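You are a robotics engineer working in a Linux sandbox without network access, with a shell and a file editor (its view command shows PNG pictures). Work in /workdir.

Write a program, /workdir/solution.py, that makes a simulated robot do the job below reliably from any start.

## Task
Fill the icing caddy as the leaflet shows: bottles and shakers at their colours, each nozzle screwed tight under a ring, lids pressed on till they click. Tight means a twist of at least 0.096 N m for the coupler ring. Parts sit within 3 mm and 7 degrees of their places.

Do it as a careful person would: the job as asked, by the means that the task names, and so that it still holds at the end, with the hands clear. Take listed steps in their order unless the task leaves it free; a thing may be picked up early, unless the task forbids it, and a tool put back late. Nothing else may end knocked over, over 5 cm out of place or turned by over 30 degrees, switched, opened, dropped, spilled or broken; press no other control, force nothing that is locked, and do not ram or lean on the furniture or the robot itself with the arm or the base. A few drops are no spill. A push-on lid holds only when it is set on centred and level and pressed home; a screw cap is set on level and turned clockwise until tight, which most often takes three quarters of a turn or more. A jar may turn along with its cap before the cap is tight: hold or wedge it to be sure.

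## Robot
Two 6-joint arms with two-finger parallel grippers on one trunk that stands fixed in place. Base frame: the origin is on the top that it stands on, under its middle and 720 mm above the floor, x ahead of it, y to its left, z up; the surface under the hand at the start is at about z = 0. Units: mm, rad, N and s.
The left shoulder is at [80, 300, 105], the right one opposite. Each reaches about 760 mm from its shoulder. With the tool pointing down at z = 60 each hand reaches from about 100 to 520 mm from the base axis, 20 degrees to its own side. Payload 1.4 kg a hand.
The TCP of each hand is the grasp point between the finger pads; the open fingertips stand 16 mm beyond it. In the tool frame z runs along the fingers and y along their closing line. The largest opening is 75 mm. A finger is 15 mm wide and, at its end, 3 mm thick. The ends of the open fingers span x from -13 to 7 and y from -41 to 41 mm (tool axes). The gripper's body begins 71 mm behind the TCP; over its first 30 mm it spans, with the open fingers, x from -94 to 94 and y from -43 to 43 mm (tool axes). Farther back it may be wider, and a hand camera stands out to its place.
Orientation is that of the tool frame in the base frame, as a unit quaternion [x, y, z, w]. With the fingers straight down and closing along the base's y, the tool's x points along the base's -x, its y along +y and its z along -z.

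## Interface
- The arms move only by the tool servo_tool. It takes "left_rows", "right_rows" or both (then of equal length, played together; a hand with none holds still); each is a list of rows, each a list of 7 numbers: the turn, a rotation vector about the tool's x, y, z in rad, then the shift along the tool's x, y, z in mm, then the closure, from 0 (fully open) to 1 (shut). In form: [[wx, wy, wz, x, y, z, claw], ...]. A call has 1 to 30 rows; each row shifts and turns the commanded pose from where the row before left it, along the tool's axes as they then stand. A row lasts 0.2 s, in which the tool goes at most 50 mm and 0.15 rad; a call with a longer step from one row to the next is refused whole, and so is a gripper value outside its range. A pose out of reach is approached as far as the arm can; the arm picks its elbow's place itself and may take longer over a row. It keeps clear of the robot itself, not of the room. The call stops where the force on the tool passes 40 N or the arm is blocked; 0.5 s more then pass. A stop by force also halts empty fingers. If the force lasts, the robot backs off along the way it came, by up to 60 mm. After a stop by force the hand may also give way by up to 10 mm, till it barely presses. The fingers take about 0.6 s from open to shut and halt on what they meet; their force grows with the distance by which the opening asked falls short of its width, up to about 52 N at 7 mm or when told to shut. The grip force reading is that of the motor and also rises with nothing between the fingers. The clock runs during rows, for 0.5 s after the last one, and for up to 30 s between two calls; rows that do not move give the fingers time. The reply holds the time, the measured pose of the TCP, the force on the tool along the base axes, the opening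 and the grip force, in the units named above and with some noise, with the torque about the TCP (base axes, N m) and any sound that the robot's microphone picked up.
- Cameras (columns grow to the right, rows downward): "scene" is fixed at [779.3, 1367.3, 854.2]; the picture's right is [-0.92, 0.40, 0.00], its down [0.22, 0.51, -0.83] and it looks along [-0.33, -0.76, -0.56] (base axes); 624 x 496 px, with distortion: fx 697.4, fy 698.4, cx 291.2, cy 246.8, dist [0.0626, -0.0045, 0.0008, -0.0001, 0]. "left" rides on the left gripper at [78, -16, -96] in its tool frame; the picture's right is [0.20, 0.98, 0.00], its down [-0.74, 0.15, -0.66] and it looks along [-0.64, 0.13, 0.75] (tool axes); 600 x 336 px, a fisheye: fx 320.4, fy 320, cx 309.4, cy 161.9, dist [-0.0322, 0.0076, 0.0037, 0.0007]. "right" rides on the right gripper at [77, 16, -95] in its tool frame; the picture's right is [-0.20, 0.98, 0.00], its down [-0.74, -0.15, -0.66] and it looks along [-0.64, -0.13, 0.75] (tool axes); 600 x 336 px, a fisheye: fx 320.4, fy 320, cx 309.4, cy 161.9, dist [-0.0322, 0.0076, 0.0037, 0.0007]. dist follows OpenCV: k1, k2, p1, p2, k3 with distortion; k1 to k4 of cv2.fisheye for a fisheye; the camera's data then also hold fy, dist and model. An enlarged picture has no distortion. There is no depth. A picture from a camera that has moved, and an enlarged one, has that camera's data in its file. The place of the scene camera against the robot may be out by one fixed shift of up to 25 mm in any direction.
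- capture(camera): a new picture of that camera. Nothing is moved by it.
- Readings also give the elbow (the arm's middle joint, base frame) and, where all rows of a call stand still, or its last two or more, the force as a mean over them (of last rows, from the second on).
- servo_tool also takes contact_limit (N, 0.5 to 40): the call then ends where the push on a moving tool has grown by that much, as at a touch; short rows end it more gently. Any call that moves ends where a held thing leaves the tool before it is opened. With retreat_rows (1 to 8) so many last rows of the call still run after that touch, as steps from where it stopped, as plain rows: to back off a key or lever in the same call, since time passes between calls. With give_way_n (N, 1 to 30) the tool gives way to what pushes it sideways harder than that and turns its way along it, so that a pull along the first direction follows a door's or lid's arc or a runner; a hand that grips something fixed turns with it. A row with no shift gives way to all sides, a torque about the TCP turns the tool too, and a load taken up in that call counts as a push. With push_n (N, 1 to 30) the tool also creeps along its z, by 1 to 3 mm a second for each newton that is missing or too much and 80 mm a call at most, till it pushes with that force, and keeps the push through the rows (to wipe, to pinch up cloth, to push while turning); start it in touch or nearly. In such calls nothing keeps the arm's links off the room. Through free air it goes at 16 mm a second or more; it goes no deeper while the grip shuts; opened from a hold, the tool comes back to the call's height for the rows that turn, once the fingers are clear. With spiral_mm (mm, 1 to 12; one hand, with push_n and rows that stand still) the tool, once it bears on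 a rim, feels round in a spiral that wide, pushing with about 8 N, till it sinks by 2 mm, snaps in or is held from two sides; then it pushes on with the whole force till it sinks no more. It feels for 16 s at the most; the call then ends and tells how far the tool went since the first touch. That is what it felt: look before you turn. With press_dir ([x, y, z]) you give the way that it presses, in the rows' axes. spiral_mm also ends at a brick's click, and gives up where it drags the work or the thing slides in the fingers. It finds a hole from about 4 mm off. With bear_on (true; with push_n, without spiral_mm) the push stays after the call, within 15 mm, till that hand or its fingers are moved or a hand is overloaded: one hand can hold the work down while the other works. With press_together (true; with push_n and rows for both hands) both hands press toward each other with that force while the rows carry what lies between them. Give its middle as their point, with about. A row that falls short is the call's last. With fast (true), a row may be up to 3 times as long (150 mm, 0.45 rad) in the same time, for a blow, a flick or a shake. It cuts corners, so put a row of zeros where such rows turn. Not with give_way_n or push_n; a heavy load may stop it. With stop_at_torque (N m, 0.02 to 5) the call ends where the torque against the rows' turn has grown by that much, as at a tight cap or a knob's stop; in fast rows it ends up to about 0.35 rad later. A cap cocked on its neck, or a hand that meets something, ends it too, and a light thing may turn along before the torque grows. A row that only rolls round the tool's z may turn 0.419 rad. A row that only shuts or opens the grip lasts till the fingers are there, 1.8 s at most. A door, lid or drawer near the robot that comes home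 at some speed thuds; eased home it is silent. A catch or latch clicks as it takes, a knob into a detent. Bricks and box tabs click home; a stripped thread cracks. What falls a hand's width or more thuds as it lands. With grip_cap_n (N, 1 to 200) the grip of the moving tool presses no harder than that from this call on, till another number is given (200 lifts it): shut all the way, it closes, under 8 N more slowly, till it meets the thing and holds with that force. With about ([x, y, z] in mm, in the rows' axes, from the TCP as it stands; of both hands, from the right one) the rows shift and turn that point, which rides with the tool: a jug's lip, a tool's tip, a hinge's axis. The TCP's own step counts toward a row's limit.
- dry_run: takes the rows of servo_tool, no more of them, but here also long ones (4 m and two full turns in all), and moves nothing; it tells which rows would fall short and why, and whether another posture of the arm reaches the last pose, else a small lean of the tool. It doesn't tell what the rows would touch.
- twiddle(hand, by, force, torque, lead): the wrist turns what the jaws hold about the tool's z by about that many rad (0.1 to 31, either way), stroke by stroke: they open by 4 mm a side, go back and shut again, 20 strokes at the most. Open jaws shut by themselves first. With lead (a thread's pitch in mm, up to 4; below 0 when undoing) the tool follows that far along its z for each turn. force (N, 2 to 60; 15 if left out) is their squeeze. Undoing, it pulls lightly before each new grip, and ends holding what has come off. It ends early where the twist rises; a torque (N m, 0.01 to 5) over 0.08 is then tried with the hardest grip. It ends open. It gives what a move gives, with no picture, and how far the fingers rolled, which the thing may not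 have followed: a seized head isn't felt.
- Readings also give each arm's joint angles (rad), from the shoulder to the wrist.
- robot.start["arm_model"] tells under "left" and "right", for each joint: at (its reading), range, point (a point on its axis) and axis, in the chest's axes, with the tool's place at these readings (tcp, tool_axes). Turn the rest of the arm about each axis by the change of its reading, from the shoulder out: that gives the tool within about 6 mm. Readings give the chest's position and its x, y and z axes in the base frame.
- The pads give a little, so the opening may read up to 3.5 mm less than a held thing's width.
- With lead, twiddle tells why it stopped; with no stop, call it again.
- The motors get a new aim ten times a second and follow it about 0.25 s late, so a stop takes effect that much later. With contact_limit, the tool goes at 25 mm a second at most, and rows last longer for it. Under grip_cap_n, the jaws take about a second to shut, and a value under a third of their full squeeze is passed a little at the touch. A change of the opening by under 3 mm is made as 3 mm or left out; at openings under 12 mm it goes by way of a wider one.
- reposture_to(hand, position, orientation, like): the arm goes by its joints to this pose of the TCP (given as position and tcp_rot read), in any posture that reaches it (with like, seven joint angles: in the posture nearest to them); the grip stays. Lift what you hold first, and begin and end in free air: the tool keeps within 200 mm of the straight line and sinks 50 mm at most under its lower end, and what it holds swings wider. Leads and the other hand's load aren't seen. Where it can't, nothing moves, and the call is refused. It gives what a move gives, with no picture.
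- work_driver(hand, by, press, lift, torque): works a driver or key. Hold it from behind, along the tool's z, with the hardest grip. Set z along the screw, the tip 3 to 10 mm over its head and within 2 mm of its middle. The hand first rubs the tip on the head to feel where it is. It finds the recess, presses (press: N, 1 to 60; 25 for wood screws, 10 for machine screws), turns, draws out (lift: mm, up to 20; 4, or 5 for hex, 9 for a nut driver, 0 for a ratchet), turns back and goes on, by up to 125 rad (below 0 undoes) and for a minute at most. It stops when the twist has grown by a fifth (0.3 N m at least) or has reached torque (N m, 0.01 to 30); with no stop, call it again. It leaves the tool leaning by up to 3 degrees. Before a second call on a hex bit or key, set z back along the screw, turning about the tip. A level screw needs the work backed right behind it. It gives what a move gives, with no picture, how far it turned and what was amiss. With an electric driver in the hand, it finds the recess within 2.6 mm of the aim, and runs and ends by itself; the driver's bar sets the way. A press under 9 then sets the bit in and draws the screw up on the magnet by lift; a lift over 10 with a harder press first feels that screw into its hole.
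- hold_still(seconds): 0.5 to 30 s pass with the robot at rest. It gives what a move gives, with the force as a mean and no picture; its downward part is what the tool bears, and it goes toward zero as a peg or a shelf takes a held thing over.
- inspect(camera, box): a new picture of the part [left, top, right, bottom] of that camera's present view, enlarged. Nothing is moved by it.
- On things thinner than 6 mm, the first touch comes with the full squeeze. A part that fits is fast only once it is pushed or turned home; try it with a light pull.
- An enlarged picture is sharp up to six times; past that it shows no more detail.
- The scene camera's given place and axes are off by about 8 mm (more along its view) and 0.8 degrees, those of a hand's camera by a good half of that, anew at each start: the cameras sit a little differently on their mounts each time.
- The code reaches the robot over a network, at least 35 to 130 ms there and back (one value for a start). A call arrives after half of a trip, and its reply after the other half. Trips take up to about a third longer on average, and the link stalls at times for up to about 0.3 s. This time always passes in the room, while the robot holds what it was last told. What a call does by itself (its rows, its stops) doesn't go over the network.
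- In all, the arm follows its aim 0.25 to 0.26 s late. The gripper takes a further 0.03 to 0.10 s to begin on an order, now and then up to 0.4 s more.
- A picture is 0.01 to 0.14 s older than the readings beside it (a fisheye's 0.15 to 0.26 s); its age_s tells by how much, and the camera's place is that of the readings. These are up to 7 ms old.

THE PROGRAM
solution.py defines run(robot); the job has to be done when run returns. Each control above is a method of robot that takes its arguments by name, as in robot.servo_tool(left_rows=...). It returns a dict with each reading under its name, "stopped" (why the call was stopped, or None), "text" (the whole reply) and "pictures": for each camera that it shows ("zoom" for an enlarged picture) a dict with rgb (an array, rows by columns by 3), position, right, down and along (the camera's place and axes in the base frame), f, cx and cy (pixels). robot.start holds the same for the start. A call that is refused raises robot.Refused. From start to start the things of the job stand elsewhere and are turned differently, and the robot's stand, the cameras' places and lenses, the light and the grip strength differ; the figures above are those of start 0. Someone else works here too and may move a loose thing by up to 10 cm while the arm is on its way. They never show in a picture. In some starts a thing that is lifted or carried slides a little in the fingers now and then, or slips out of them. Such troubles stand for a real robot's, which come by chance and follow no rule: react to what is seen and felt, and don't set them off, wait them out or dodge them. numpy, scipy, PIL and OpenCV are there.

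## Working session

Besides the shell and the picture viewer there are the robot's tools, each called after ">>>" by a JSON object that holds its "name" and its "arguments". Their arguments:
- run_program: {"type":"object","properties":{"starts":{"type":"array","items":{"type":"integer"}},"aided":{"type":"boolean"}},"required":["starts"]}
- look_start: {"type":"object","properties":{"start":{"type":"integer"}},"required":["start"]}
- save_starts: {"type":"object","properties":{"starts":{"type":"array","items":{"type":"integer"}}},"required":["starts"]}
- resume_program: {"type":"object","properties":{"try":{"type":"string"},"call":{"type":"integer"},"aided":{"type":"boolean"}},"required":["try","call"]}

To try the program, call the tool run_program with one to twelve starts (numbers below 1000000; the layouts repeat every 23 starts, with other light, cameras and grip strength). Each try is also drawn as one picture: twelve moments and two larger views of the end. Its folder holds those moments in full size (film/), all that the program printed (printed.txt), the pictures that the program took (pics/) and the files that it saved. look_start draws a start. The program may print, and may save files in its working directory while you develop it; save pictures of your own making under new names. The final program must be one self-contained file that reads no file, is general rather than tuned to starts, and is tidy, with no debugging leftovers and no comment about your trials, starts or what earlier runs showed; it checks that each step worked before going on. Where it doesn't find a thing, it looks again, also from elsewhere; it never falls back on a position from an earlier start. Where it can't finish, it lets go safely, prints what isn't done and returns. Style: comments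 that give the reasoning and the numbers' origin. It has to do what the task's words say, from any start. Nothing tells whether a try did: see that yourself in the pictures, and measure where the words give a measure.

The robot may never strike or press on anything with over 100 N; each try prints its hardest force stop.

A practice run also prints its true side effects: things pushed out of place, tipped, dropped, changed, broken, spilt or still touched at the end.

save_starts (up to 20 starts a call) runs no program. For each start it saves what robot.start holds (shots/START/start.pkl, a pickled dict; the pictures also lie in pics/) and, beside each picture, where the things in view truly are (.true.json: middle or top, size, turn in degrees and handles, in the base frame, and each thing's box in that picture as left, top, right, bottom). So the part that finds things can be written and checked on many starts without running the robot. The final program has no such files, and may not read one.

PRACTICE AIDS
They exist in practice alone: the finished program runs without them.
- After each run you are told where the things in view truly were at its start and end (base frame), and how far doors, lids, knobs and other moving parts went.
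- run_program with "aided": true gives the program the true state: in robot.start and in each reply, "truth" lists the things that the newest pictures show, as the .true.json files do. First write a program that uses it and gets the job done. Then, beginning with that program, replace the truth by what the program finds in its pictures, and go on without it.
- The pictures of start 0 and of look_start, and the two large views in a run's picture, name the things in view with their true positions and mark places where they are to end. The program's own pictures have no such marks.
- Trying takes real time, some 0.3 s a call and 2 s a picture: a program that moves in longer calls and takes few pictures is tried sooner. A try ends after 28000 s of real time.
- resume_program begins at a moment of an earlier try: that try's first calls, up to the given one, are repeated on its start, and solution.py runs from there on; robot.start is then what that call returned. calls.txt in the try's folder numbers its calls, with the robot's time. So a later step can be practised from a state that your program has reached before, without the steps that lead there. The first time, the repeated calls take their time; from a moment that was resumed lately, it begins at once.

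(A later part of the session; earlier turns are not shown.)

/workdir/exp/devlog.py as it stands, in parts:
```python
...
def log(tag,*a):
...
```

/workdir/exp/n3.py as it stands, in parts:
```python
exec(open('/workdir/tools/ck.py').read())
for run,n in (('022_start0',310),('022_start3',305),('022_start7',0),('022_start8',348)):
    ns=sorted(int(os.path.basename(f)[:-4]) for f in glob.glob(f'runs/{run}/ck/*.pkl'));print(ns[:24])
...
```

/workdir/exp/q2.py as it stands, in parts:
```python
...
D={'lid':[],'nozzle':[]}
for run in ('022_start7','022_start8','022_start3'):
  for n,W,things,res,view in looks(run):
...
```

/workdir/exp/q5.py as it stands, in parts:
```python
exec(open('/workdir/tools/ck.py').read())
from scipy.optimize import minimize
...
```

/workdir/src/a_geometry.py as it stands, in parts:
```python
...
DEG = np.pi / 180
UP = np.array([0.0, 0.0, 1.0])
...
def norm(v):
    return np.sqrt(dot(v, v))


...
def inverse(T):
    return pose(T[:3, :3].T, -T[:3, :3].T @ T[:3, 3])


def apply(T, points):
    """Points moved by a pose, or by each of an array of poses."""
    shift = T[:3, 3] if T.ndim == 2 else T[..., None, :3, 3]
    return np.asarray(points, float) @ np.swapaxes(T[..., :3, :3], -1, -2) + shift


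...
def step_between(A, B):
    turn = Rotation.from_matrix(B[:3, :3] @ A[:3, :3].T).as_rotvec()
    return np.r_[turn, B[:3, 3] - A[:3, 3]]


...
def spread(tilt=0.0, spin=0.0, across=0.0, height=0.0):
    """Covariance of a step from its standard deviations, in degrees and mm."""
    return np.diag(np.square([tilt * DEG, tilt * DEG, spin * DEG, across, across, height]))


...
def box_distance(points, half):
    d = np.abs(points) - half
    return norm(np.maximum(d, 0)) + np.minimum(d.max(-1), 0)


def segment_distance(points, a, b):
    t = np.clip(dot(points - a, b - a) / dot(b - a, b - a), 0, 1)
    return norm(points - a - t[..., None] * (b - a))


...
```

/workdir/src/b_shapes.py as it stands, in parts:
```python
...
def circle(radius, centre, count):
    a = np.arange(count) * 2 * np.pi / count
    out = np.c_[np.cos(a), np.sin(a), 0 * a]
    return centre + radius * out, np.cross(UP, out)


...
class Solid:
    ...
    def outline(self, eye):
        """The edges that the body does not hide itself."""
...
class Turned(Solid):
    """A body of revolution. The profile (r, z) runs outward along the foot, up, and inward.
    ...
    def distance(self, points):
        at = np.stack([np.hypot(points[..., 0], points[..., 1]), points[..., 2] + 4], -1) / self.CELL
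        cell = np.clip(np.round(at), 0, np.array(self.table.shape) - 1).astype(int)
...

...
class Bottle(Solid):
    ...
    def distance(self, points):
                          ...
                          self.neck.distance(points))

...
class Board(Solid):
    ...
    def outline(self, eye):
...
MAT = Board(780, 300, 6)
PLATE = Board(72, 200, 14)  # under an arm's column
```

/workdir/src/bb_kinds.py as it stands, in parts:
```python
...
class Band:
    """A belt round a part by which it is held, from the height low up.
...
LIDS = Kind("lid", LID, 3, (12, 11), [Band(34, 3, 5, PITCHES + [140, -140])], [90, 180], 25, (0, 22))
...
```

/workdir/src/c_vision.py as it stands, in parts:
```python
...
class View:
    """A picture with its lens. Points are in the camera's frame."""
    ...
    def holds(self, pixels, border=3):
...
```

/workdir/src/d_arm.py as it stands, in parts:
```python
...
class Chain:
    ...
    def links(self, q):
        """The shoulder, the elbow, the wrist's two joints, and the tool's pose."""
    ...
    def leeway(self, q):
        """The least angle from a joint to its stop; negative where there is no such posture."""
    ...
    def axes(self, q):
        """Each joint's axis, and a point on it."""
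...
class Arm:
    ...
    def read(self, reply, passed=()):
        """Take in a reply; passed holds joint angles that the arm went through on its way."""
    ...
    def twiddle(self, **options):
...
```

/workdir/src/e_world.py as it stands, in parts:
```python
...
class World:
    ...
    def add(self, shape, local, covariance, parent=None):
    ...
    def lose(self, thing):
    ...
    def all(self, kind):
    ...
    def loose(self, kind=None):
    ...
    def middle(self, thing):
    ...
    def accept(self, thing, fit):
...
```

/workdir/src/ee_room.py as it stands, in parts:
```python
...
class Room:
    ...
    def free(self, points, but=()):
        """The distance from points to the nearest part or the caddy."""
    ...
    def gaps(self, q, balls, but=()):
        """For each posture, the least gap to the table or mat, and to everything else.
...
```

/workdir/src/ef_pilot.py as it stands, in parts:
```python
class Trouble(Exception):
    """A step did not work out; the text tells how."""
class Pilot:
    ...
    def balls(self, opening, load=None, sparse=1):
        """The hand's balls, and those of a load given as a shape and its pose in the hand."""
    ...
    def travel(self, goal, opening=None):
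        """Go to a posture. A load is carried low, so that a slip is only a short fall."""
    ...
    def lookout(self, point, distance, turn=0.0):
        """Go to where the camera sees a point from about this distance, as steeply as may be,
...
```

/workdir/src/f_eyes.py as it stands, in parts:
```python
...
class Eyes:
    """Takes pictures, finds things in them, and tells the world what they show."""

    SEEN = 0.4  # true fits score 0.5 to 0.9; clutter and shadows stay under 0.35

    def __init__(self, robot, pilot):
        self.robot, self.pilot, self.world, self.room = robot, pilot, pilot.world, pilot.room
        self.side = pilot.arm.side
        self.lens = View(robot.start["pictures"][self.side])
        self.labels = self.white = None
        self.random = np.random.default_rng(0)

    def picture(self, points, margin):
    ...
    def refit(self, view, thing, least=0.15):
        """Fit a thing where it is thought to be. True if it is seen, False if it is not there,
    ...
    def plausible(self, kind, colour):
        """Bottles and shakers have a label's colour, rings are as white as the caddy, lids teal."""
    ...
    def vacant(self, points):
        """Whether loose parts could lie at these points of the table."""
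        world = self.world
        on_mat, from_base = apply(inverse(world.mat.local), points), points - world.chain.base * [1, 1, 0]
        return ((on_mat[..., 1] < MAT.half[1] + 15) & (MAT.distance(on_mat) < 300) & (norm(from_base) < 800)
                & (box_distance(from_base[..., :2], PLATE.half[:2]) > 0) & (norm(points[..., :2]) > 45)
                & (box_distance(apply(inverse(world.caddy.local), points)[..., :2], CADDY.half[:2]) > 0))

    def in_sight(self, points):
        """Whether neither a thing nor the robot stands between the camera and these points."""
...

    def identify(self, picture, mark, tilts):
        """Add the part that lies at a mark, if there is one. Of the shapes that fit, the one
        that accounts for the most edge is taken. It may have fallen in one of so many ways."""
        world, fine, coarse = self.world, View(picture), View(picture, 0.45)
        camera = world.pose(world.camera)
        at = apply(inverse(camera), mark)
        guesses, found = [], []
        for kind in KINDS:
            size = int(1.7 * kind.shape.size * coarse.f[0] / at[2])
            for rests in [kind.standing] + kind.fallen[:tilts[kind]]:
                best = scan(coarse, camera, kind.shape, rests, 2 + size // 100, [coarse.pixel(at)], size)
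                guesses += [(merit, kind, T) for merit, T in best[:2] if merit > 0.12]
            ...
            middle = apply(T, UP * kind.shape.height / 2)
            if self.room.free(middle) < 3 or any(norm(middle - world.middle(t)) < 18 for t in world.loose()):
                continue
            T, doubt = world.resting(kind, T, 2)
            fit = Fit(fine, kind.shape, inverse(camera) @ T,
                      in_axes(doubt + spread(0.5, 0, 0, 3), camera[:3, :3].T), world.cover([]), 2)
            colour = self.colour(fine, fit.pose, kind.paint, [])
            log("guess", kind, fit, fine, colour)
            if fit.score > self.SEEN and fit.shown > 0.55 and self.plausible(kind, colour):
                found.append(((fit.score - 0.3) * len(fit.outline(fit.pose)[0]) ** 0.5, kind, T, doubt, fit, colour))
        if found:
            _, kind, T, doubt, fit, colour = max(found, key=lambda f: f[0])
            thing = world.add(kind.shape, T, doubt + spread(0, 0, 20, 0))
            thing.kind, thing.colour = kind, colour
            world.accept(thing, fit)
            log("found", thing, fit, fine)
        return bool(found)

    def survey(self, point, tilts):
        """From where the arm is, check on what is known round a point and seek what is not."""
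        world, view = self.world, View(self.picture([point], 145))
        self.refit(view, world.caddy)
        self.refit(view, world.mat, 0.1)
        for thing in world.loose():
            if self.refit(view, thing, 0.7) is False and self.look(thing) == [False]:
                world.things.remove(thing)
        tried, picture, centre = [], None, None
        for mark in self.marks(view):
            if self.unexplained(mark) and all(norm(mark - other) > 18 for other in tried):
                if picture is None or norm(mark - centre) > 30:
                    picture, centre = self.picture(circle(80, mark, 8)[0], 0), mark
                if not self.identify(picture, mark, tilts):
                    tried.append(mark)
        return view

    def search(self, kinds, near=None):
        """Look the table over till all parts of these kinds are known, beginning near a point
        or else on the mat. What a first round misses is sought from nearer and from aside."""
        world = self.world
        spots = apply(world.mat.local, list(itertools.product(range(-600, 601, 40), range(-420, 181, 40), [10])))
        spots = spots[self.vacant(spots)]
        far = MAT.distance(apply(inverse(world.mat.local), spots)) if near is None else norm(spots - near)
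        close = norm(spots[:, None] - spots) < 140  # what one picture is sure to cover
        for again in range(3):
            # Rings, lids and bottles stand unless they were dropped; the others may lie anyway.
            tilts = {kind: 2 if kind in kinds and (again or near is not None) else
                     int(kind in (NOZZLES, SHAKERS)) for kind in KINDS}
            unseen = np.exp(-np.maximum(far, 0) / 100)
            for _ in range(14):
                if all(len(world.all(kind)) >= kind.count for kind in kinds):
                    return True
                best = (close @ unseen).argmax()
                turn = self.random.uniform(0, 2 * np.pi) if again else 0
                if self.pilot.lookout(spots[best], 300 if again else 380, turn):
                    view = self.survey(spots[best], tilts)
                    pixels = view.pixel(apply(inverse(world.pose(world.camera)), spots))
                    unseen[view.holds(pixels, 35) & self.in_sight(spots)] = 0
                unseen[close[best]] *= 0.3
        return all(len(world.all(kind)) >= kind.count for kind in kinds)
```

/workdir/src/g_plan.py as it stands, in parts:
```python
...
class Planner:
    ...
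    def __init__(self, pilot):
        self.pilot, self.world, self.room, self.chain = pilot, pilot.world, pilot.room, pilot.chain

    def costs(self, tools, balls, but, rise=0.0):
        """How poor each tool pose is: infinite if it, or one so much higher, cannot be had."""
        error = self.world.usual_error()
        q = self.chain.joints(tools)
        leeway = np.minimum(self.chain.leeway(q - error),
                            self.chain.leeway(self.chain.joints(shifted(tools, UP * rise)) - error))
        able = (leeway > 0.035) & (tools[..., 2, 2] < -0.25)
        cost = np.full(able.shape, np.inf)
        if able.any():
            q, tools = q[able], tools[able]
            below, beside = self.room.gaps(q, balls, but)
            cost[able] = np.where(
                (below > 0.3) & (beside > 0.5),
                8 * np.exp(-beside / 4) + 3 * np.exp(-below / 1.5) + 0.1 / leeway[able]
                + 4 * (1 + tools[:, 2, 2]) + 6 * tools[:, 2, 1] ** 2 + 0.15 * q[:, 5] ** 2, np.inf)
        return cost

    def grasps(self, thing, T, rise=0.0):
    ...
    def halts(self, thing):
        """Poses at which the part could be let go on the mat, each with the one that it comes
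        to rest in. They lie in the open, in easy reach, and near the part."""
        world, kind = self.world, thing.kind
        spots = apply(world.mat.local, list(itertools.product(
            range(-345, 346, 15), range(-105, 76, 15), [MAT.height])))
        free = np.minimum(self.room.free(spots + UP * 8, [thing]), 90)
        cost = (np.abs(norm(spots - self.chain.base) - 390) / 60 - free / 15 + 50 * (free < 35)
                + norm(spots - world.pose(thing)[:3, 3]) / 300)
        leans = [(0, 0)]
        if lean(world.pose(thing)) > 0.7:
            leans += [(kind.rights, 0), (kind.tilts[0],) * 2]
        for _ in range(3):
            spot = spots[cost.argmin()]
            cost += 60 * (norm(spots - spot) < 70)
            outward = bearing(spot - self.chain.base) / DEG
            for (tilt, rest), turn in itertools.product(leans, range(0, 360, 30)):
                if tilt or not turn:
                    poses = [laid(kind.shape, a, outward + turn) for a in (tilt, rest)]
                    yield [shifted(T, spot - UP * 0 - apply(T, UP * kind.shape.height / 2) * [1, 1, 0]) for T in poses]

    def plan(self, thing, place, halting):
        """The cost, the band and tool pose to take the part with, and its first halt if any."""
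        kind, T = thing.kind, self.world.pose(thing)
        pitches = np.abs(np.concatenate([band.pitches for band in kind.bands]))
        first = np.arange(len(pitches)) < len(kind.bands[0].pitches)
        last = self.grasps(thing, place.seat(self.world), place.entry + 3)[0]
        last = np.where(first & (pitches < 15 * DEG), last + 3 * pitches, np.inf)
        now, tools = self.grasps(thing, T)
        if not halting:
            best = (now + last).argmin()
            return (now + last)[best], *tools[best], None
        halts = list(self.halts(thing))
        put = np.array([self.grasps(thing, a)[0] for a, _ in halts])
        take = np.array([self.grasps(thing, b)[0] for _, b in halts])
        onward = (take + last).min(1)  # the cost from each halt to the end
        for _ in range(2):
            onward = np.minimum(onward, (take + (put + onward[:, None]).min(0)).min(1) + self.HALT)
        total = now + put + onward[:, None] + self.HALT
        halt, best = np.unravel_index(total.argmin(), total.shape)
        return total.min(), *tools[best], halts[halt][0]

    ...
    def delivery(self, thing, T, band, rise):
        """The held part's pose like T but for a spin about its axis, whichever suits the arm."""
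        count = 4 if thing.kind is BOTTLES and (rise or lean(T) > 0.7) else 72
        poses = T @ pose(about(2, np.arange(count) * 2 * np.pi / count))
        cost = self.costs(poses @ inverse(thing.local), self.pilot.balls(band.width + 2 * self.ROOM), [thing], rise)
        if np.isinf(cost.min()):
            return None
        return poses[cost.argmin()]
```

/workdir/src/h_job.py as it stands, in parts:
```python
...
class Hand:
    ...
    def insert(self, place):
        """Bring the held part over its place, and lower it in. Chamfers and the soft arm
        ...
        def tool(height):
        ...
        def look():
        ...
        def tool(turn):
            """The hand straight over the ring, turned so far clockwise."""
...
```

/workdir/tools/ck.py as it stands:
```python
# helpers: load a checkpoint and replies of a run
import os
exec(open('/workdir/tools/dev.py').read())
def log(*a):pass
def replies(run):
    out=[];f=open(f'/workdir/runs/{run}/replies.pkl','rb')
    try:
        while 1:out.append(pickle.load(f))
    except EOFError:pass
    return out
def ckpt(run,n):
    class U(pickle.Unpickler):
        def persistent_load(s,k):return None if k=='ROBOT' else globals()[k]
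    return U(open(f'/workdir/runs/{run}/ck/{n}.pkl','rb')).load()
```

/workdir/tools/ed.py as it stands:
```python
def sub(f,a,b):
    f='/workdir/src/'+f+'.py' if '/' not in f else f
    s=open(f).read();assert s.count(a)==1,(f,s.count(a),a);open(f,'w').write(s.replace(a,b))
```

```bash
cd /workdir && cp -r src src_ctx5 && python3 - <<'E'
import sys;sys.path.insert(0,'tools')
from ed import sub
# shapes
sub('b_shapes','''NOZZLE = Turned([(0, 0), (11.77, 0), (11.77, 1.7), (9.68, 1.7), (9.68, 11), (3.6, 32), (0, 32)],
                creases=[1, 2, 3, 5], marks=[(2.3, (0, 0, 32))])''','''NOZZLE = Turned([(0, 0), (11.87, 0), (11.87, 1.7), (9.77, 1.7), (9.77, 11), (3.63, 32), (0, 32)],
                creases=[1, 2, 3, 5], marks=[(2.32, (0, 0, 32))])''')
sub('b_shapes','''LID = Turned([(0, 0), (17, 0), (17, 11.6), (15.6, 13), (0, 13)], creases=[1],
             marks=[(1.65, UP * 13 + 7.1 *''','''LID = Turned([(0, 0), (17.25, 0), (17.25, 11.6), (15.85, 13), (0, 13)], creases=[1],
             marks=[(1.65, UP * 13 + 7.2 *''')
sub('bb_kinds','Band(19.4, 3.8,','Band(19.5, 3.8,')
sub('bb_kinds','Band(34.1, 3.5, 5,','Band(34.1, 2.5, 5,')
sub('bb_kinds','Band(34, 3, 5,','Band(34.5, 2, 5,')
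# arm
sub('d_arm','''        self.q = None
''','''        self.q, self.clicks = None, 0
''')
sub('d_arm','''        self.reply = reply
''','''        self.reply = reply
        self.listen(reply)
''')
sub('d_arm','''    def send(self, commands''','''    def listen(self, reply):
        self.clicks += any(sound in str(reply.get("heard")) for sound in ("snap", "click"))

    def row(self, step, closure):
        """A step of the command, in the tool's own axes."""
        back = self.command[:3, :3].T
        return np.r_[back @ step[:3], back @ step[3:], closure].tolist()

    def clear_of_itself(self, q, opening):
        """Whether the robot lets the arm take this posture so near its own body."""
        row = self.row(step_between(self.command, self.chain.tool(q)), 1 - opening / self.OPEN)
        text = self.robot.dry_run(**{self.side + "_rows": [row]})["text"]
        return not ("robot's body" in text and "no clear posture" in text)

    def send(self, commands''')
sub('d_arm','''                back = self.command[:3, :3].T / count
                rows.append([*(back @ step[:3]), *(back @ step[3:]), self.closure])
''','''                rows.append(self.row(step / count, self.closure))
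''')
sub('d_arm','''            part = {self.side + "_rows": np.array(rows[i:i + 30]).tolist()}
            reply = self.robot.servo_tool(**part, **options)
''','''            reply = self.robot.servo_tool(**{self.side + "_rows": rows[i:i + 30]}, **options)
''')
sub('d_arm','''        if arrived and learn:
            self.adrift |= np.abs(here - self.q).max() > 0.06  # far more than friction explains
''','''        if arrived and learn and np.abs(here - self.q).max() > 0.08:  # far more than friction explains
            arrived, self.adrift = False, True
        if arrived and learn:
''')
sub('d_arm','''    def twiddle(self, **options):
        self.read(self.robot.twiddle(hand=self.side, **options))
        self.closure, self.adrift = 1 - min(self.opening / self.OPEN, 1), True
        return self.reply

''','')
# world
sub('e_world','''        self.lost = self.middle(thing) * [1, 1, 0]
        self.things.remove(thing)
''','''        """Strike a part off, with all that sits on it, and note where to seek it."""
        for child in [t for t in self.things if t.parent is thing]:
            self.lose(child)
        self.lost = self.middle(thing) * [1, 1, 0]
        self.things.remove(thing)
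''')
# room
sub('ee_room','''    def route(self, start''','''    def cramp(self, q):
        """How far the hand is inside the space that the robot keeps free round the arm's column,
        the upper arm and the trunk. These three distances match dry_run to about 15 mm."""
        shoulder, elbow, *_, T = self.chain.links(q)
        foot = self.chain.base * [1, 1, 0]
        back, lens, body = np.moveaxis(apply(T, [[-44, 0, -40], [80, 0, -130], [0, 0, -70]]), -2, 0)
        return np.max([135 - segment_distance(back, foot, self.chain.base),
                       60 - segment_distance(lens, shoulder, elbow),
                       126 - segment_distance(body, 0 * foot, foot)], 0)

    def route(self, start''')
sub('ee_room','''np.exp(np.minimum(22 - gap, 50) / 3))
''','''np.exp(np.minimum(22 - gap, 50) / 3))
        cost[able] += np.exp(np.minimum(self.cramp(grid[able]) + 10, 40) / 6)
''')
sub('ef_pilot','''        clear = np.minimum(*self.room.gaps(q, self.balls(0, sparse=3))) > 25
        if clear.any():
            self.travel(q[clear.argmax()], 0)
        return clear.any()''','''        clear = np.minimum(*self.room.gaps(q, self.balls(0, sparse=3))) > 25
        for goal in q[clear & (self.room.cramp(q) < -15)][::8][:3]:
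            with contextlib.suppress(Trouble):
                self.travel(goal, 0)
                return True
        return False''')
# eyes
sub('f_eyes','''        picture = self.robot.inspect(camera=self.side, box=box)["pictures"]["zoom"]
''','''        reply = self.robot.inspect(camera=self.side, box=box)
        picture = reply["pictures"]["zoom"]
        world.arm.listen(reply)
''')
E
grep -n "heard" runs/022_start8/log.txt | head -5 | cut -c1-200; export OPENBLAS_NUM_THREADS=1; timeout 100 python3 - <<'E'
exec(open('/workdir/tools/ck.py').read())
import collections
for run in ('022_start8','022_start7','022_start3','022_start0'):
    R=replies(run)[1:]
    print(run,[(i+1,n,r['heard']) for i,(n,k,r) in enumerate(R) if r.get('heard')][:14])
print([ (n,list(r.keys())) for n,k,r in R if n=='inspect'][0])
E
```

```text
1186:510   move [ -1. -19.   8. -20.  -3.   0.] t 1112.5 F [0.9, -0.1, 0.9] M [-0.02, 0.01, 0.01] open 32.0 gf 23.8  heard: thud
1388:644 reply t 1444.2 F [1.4, -0.7, 20.9] M [0.05, -0.05, 0.01] open 32.8 gf 49.3  heard: snap
1439:679 reply t 1493.3 F [-1.3, -0.8, 20.1] M [0.03, -0.07, -0.03] open 33.2 gf 48.4  heard: snap
022_start8 [(510, 'servo_tool', 'thud'), (644, 'servo_tool', 'snap'), (679, 'servo_tool', 'snap')]
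022_start7 [(537, 'servo_tool', 'snap')]
022_start3 [(1072, 'servo_tool', 'snap'), (1117, 'servo_tool', 'snap'), (1203, 'servo_tool', 'snap')]
022_start0 []
('inspect', ['stopped', 'text', '1.37 times; it has an f, cx and cy of its own', 'pictures'])
```

```bash
cd /workdir && python3 - <<'E'
import sys;sys.path.insert(0,'tools')
from ed import sub
sub('f_eyes','''        reply = self.robot.inspect(camera=self.side, box=box)
        picture = reply["pictures"]["zoom"]
        world.arm.listen(reply)
''','''        picture = self.robot.inspect(camera=self.side, box=box)["pictures"]["zoom"]
''')
sub('d_arm','''        self.listen(reply)
''','''        self.clicks += any(sound in str(reply.get("heard")) for sound in ("snap", "click"))
''')
sub('d_arm','''    def listen(self, reply):
        self.clicks += any(sound in str(reply.get("heard")) for sound in ("snap", "click"))

''','')
sub('f_eyes','''    SEEN = 0.4  # true fits score 0.5 to 0.9; clutter and shadows stay under 0.35
''','''    SEEN = 0.4  # true fits score 0.5 to 0.9 from near; clutter and shadows stay under 0.35
    FAINT, SURE = 0.3, 0.55  # from afar, a score between these may be either
''')
sub('f_eyes','''        on_mat, from_base = apply(inverse(world.mat.local), points), points - world.chain.base * [1, 1, 0]
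        return ((on_mat[..., 1] < MAT.half[1] + 15) & (MAT.distance(on_mat) < 300) & (norm(from_base) < 800)
                & (box_distance(from_base[..., :2], PLATE.half[:2]) > 0) & (norm(points[..., :2]) > 45)
''','''        on_mat, base = apply(inverse(world.mat.local), points), world.chain.base[:2]
        plan = points[..., :2]
        return ((on_mat[..., 1] < MAT.half[1] + 15) & (MAT.distance(on_mat) < 300) & (norm(plan - base) < 800)
                & (box_distance(np.abs(plan) - np.abs(base), PLATE.half[:2]) > 0) & (norm(plan) > 45)
''')
sub('f_eyes','''    def identify(self, picture, mark, tilts):
        """Add the part that lies at a mark, if there is one. Of the shapes that fit, the one
        that accounts for the most edge is taken. It may have fallen in one of so many ways."""
''','''    def identify(self, picture, mark, tilts, least):
        """Add the part that lies at a mark, if it scores at least so much; tell the score. Of the
        shapes that fit, the one that accounts for the most edge is taken. tilts tells in how
        many ways each kind may have fallen."""
''')
sub('f_eyes','''            if fit.score > self.SEEN and fit.shown > 0.55 and self.plausible(kind, colour):
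                found.append(((fit.score - 0.3) * len(fit.outline(fit.pose)[0]) ** 0.5, kind, T, doubt, fit, colour))
        if found:
            _, kind, T, doubt, fit, colour = max(found, key=lambda f: f[0])
            thing = world.add(kind.shape, T, doubt + spread(0, 0, 20, 0))
            thing.kind, thing.colour = kind, colour
            world.accept(thing, fit)
            log("found", thing, fit, fine)
        return bool(found)

    def survey(self, point, tilts):
        """From where the arm is, check on what is known round a point and seek what is not."""
''','''            if fit.score > self.FAINT and fit.shown > 0.55 and self.plausible(kind, colour):
                edge = (fit.score - self.FAINT) * len(fit.outline(fit.pose)[0]) ** 0.5
                found.append((edge, kind, T, doubt, fit, colour))
        if not found:
            return 0.0
        _, kind, T, doubt, fit, colour = max(found, key=lambda f: f[0])
        if fit.score > least:
            thing = world.add(kind.shape, T, doubt + spread(0, 0, 20, 0))
            thing.kind, thing.colour = kind, colour
            world.accept(thing, fit)
            log("found", thing, fit, fine)
        return fit.score

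    def survey(self, point, tilts):
        """From where the arm is, check on what is known round a point and seek what is not.
        Gives the view, and the marks that need a closer look."""
''')
sub('f_eyes','''        tried, picture, centre = [], None, None
''','''        tried, doubtful, picture, centre = [], [], None, None
''')
sub('f_eyes','''                if not self.identify(picture, mark, tilts):
                    tried.append(mark)
        return view
''','''                score = self.identify(picture, mark, tilts, self.SURE)
                tried += [mark] * int(score <= self.SURE)
                doubtful += [(-score, *mark)] * int(self.FAINT < score <= self.SURE)
        return view, [np.array(mark) for _, *mark in sorted(doubtful)]

    def examine(self, mark, tilts):
        """Go close to a mark and add the part that lies there, if any."""
        if self.room.free(mark - UP * 12) > 3 and self.pilot.lookout(mark, 210):
            view = View(self.picture(circle(110, mark, 8)[0], 0), 0.6)
            for thing in self.world.loose():
                self.refit(view, thing, 0.7)
            self.identify(self.picture(circle(70, mark, 8)[0], 0), mark, tilts, self.SEEN)

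    def confirm(self, thing):
        """Whether a thing is still there: it is, unless two closer looks from aside miss it."""
        missed = 0
        for turn in (1, 3, 5):
            if missed < 2 and self.pilot.lookout(self.world.middle(thing), 220, turn):
                seen = self.look(thing.parent, thing)[1]
                if seen:
                    return True
                missed += seen is False
        return missed < 2
''')
sub('f_eyes','''        close = norm(spots[:, None] - spots) < 140  # what one picture is sure to cover
        for again in range(3):
''','''        close = norm(spots[:, None] - spots) < 140  # what one picture is sure to cover

        def complete():
            return all(len(world.all(kind)) >= kind.count for kind in kinds)

        for again in range(3):
''')
sub('f_eyes','''            unseen = np.exp(-np.maximum(far, 0) / 100)
            for _ in range(14):
                if all(len(world.all(kind)) >= kind.count for kind in kinds):
                    return True
''','''            unseen, examined = np.exp(-np.maximum(far, 0) / 100), []
            for _ in range(14):
                if complete():
                    return
''')
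sub('f_eyes','''                    view = self.survey(spots[best], tilts)
''','''                    view, doubtful = self.survey(spots[best], tilts)
''')
sub('f_eyes','''                    unseen[view.holds(pixels, 35) & self.in_sight(spots)] = 0
                unseen[close[best]] *= 0.3
        return all(len(world.all(kind)) >= kind.count for kind in kinds)
''','''                    unseen[view.holds(pixels, 35) & self.in_sight(spots)] = 0
                    for mark in doubtful:
                        if not complete() and all(norm(mark - other) > 25 for other in examined):
                            self.examine(mark, tilts)
                            examined.append(mark)
                unseen[close[best]] *= 0.3
''')
# planner
sub('g_plan','''pilot.room, pilot.chain

    def costs(self, tools, balls, but, rise=0.0):
        """How poor each tool pose is: infinite if it, or one so much higher, cannot be had."""
''','''pilot.room, pilot.chain
        self.failed = []  # tool poses at which taking a part did not work

    def costs(self, tools, balls, but, rise=0.0, held=False):
        """How poor each tool pose is: infinite if it, or one so much higher, cannot be had.
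        Once a part is held, the tool may lean a little to get there, and the gaps may be nil."""
''')
sub('g_plan','''        able = (leeway > 0.035) & (tools[..., 2, 2] < -0.25)
''','''        able = (leeway > 0.035 - 0.1 * held) & (tools[..., 2, 2] < -0.25)
''')
sub('g_plan','''            q, tools = q[able], tools[able]
            below, beside = self.room.gaps(q, balls, but)
            cost[able] = np.where(
                (below > 0.3) & (beside > 0.5),
                8 * np.exp(-beside / 4) + 3 * np.exp(-below / 1.5) + 0.1 / leeway[able]
                + 4 * (1 + tools[:, 2, 2]) + 6 * tools[:, 2, 1] ** 2 + 0.15 * q[:, 5] ** 2, np.inf)
        return cost
''','''            q, tools, leeway = q[able], tools[able], leeway[able]
            below, beside = self.room.gaps(q, balls, but)
            risks = (8 * np.exp(-beside / 4) + 3 * np.exp(-below / 1.5) + 6 * np.exp(self.room.cramp(q) / 10)
                     + 0.1 / np.maximum(leeway, 0.035) + 100 * np.maximum(0.035 - leeway, 0))
            for T in self.failed:
                risks += 10 * np.exp(-(norm(tools[:, :3, 3] - T[:3, 3]) / 30) ** 2
                                     - 5 * ((tools[:, :3, :3] - T[:3, :3]) ** 2).sum((1, 2)))
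            awkward = 4 * (1 + tools[:, 2, 2]) + 6 * tools[:, 2, 1] ** 2 + 0.15 * q[:, 5] ** 2
            cost[able] = np.where(np.minimum(below, beside) > 0.4 - 2 * held, risks + awkward, np.inf)
        return cost
''')
sub('g_plan','''        last = np.where(first & (pitches < 15 * DEG), last + 3 * pitches, np.inf)
''','''        # A lid that is held askew pivots in the fingers when it is pressed.
        last = np.where(first & (pitches < (8 if kind is LIDS else 15) * DEG), last + 3 * pitches, np.inf)
''')
sub('g_plan','''        cost = self.costs(poses @ inverse(thing.local), self.pilot.balls(band.width + 2 * self.ROOM), [thing], rise)
        if np.isinf(cost.min()):
            return None
''','''        balls = self.pilot.balls(band.width + 2 * self.ROOM)
        cost = self.costs(poses @ inverse(thing.local), balls, [thing], rise, held=True)
        if np.isinf(cost.min()):
            raise Trouble(f"the {thing.kind.name} cannot be put there as it is held")
''')
sub('g_plan','spot - UP * 0 - apply','spot - apply')
E
```

```text
(no output)
```

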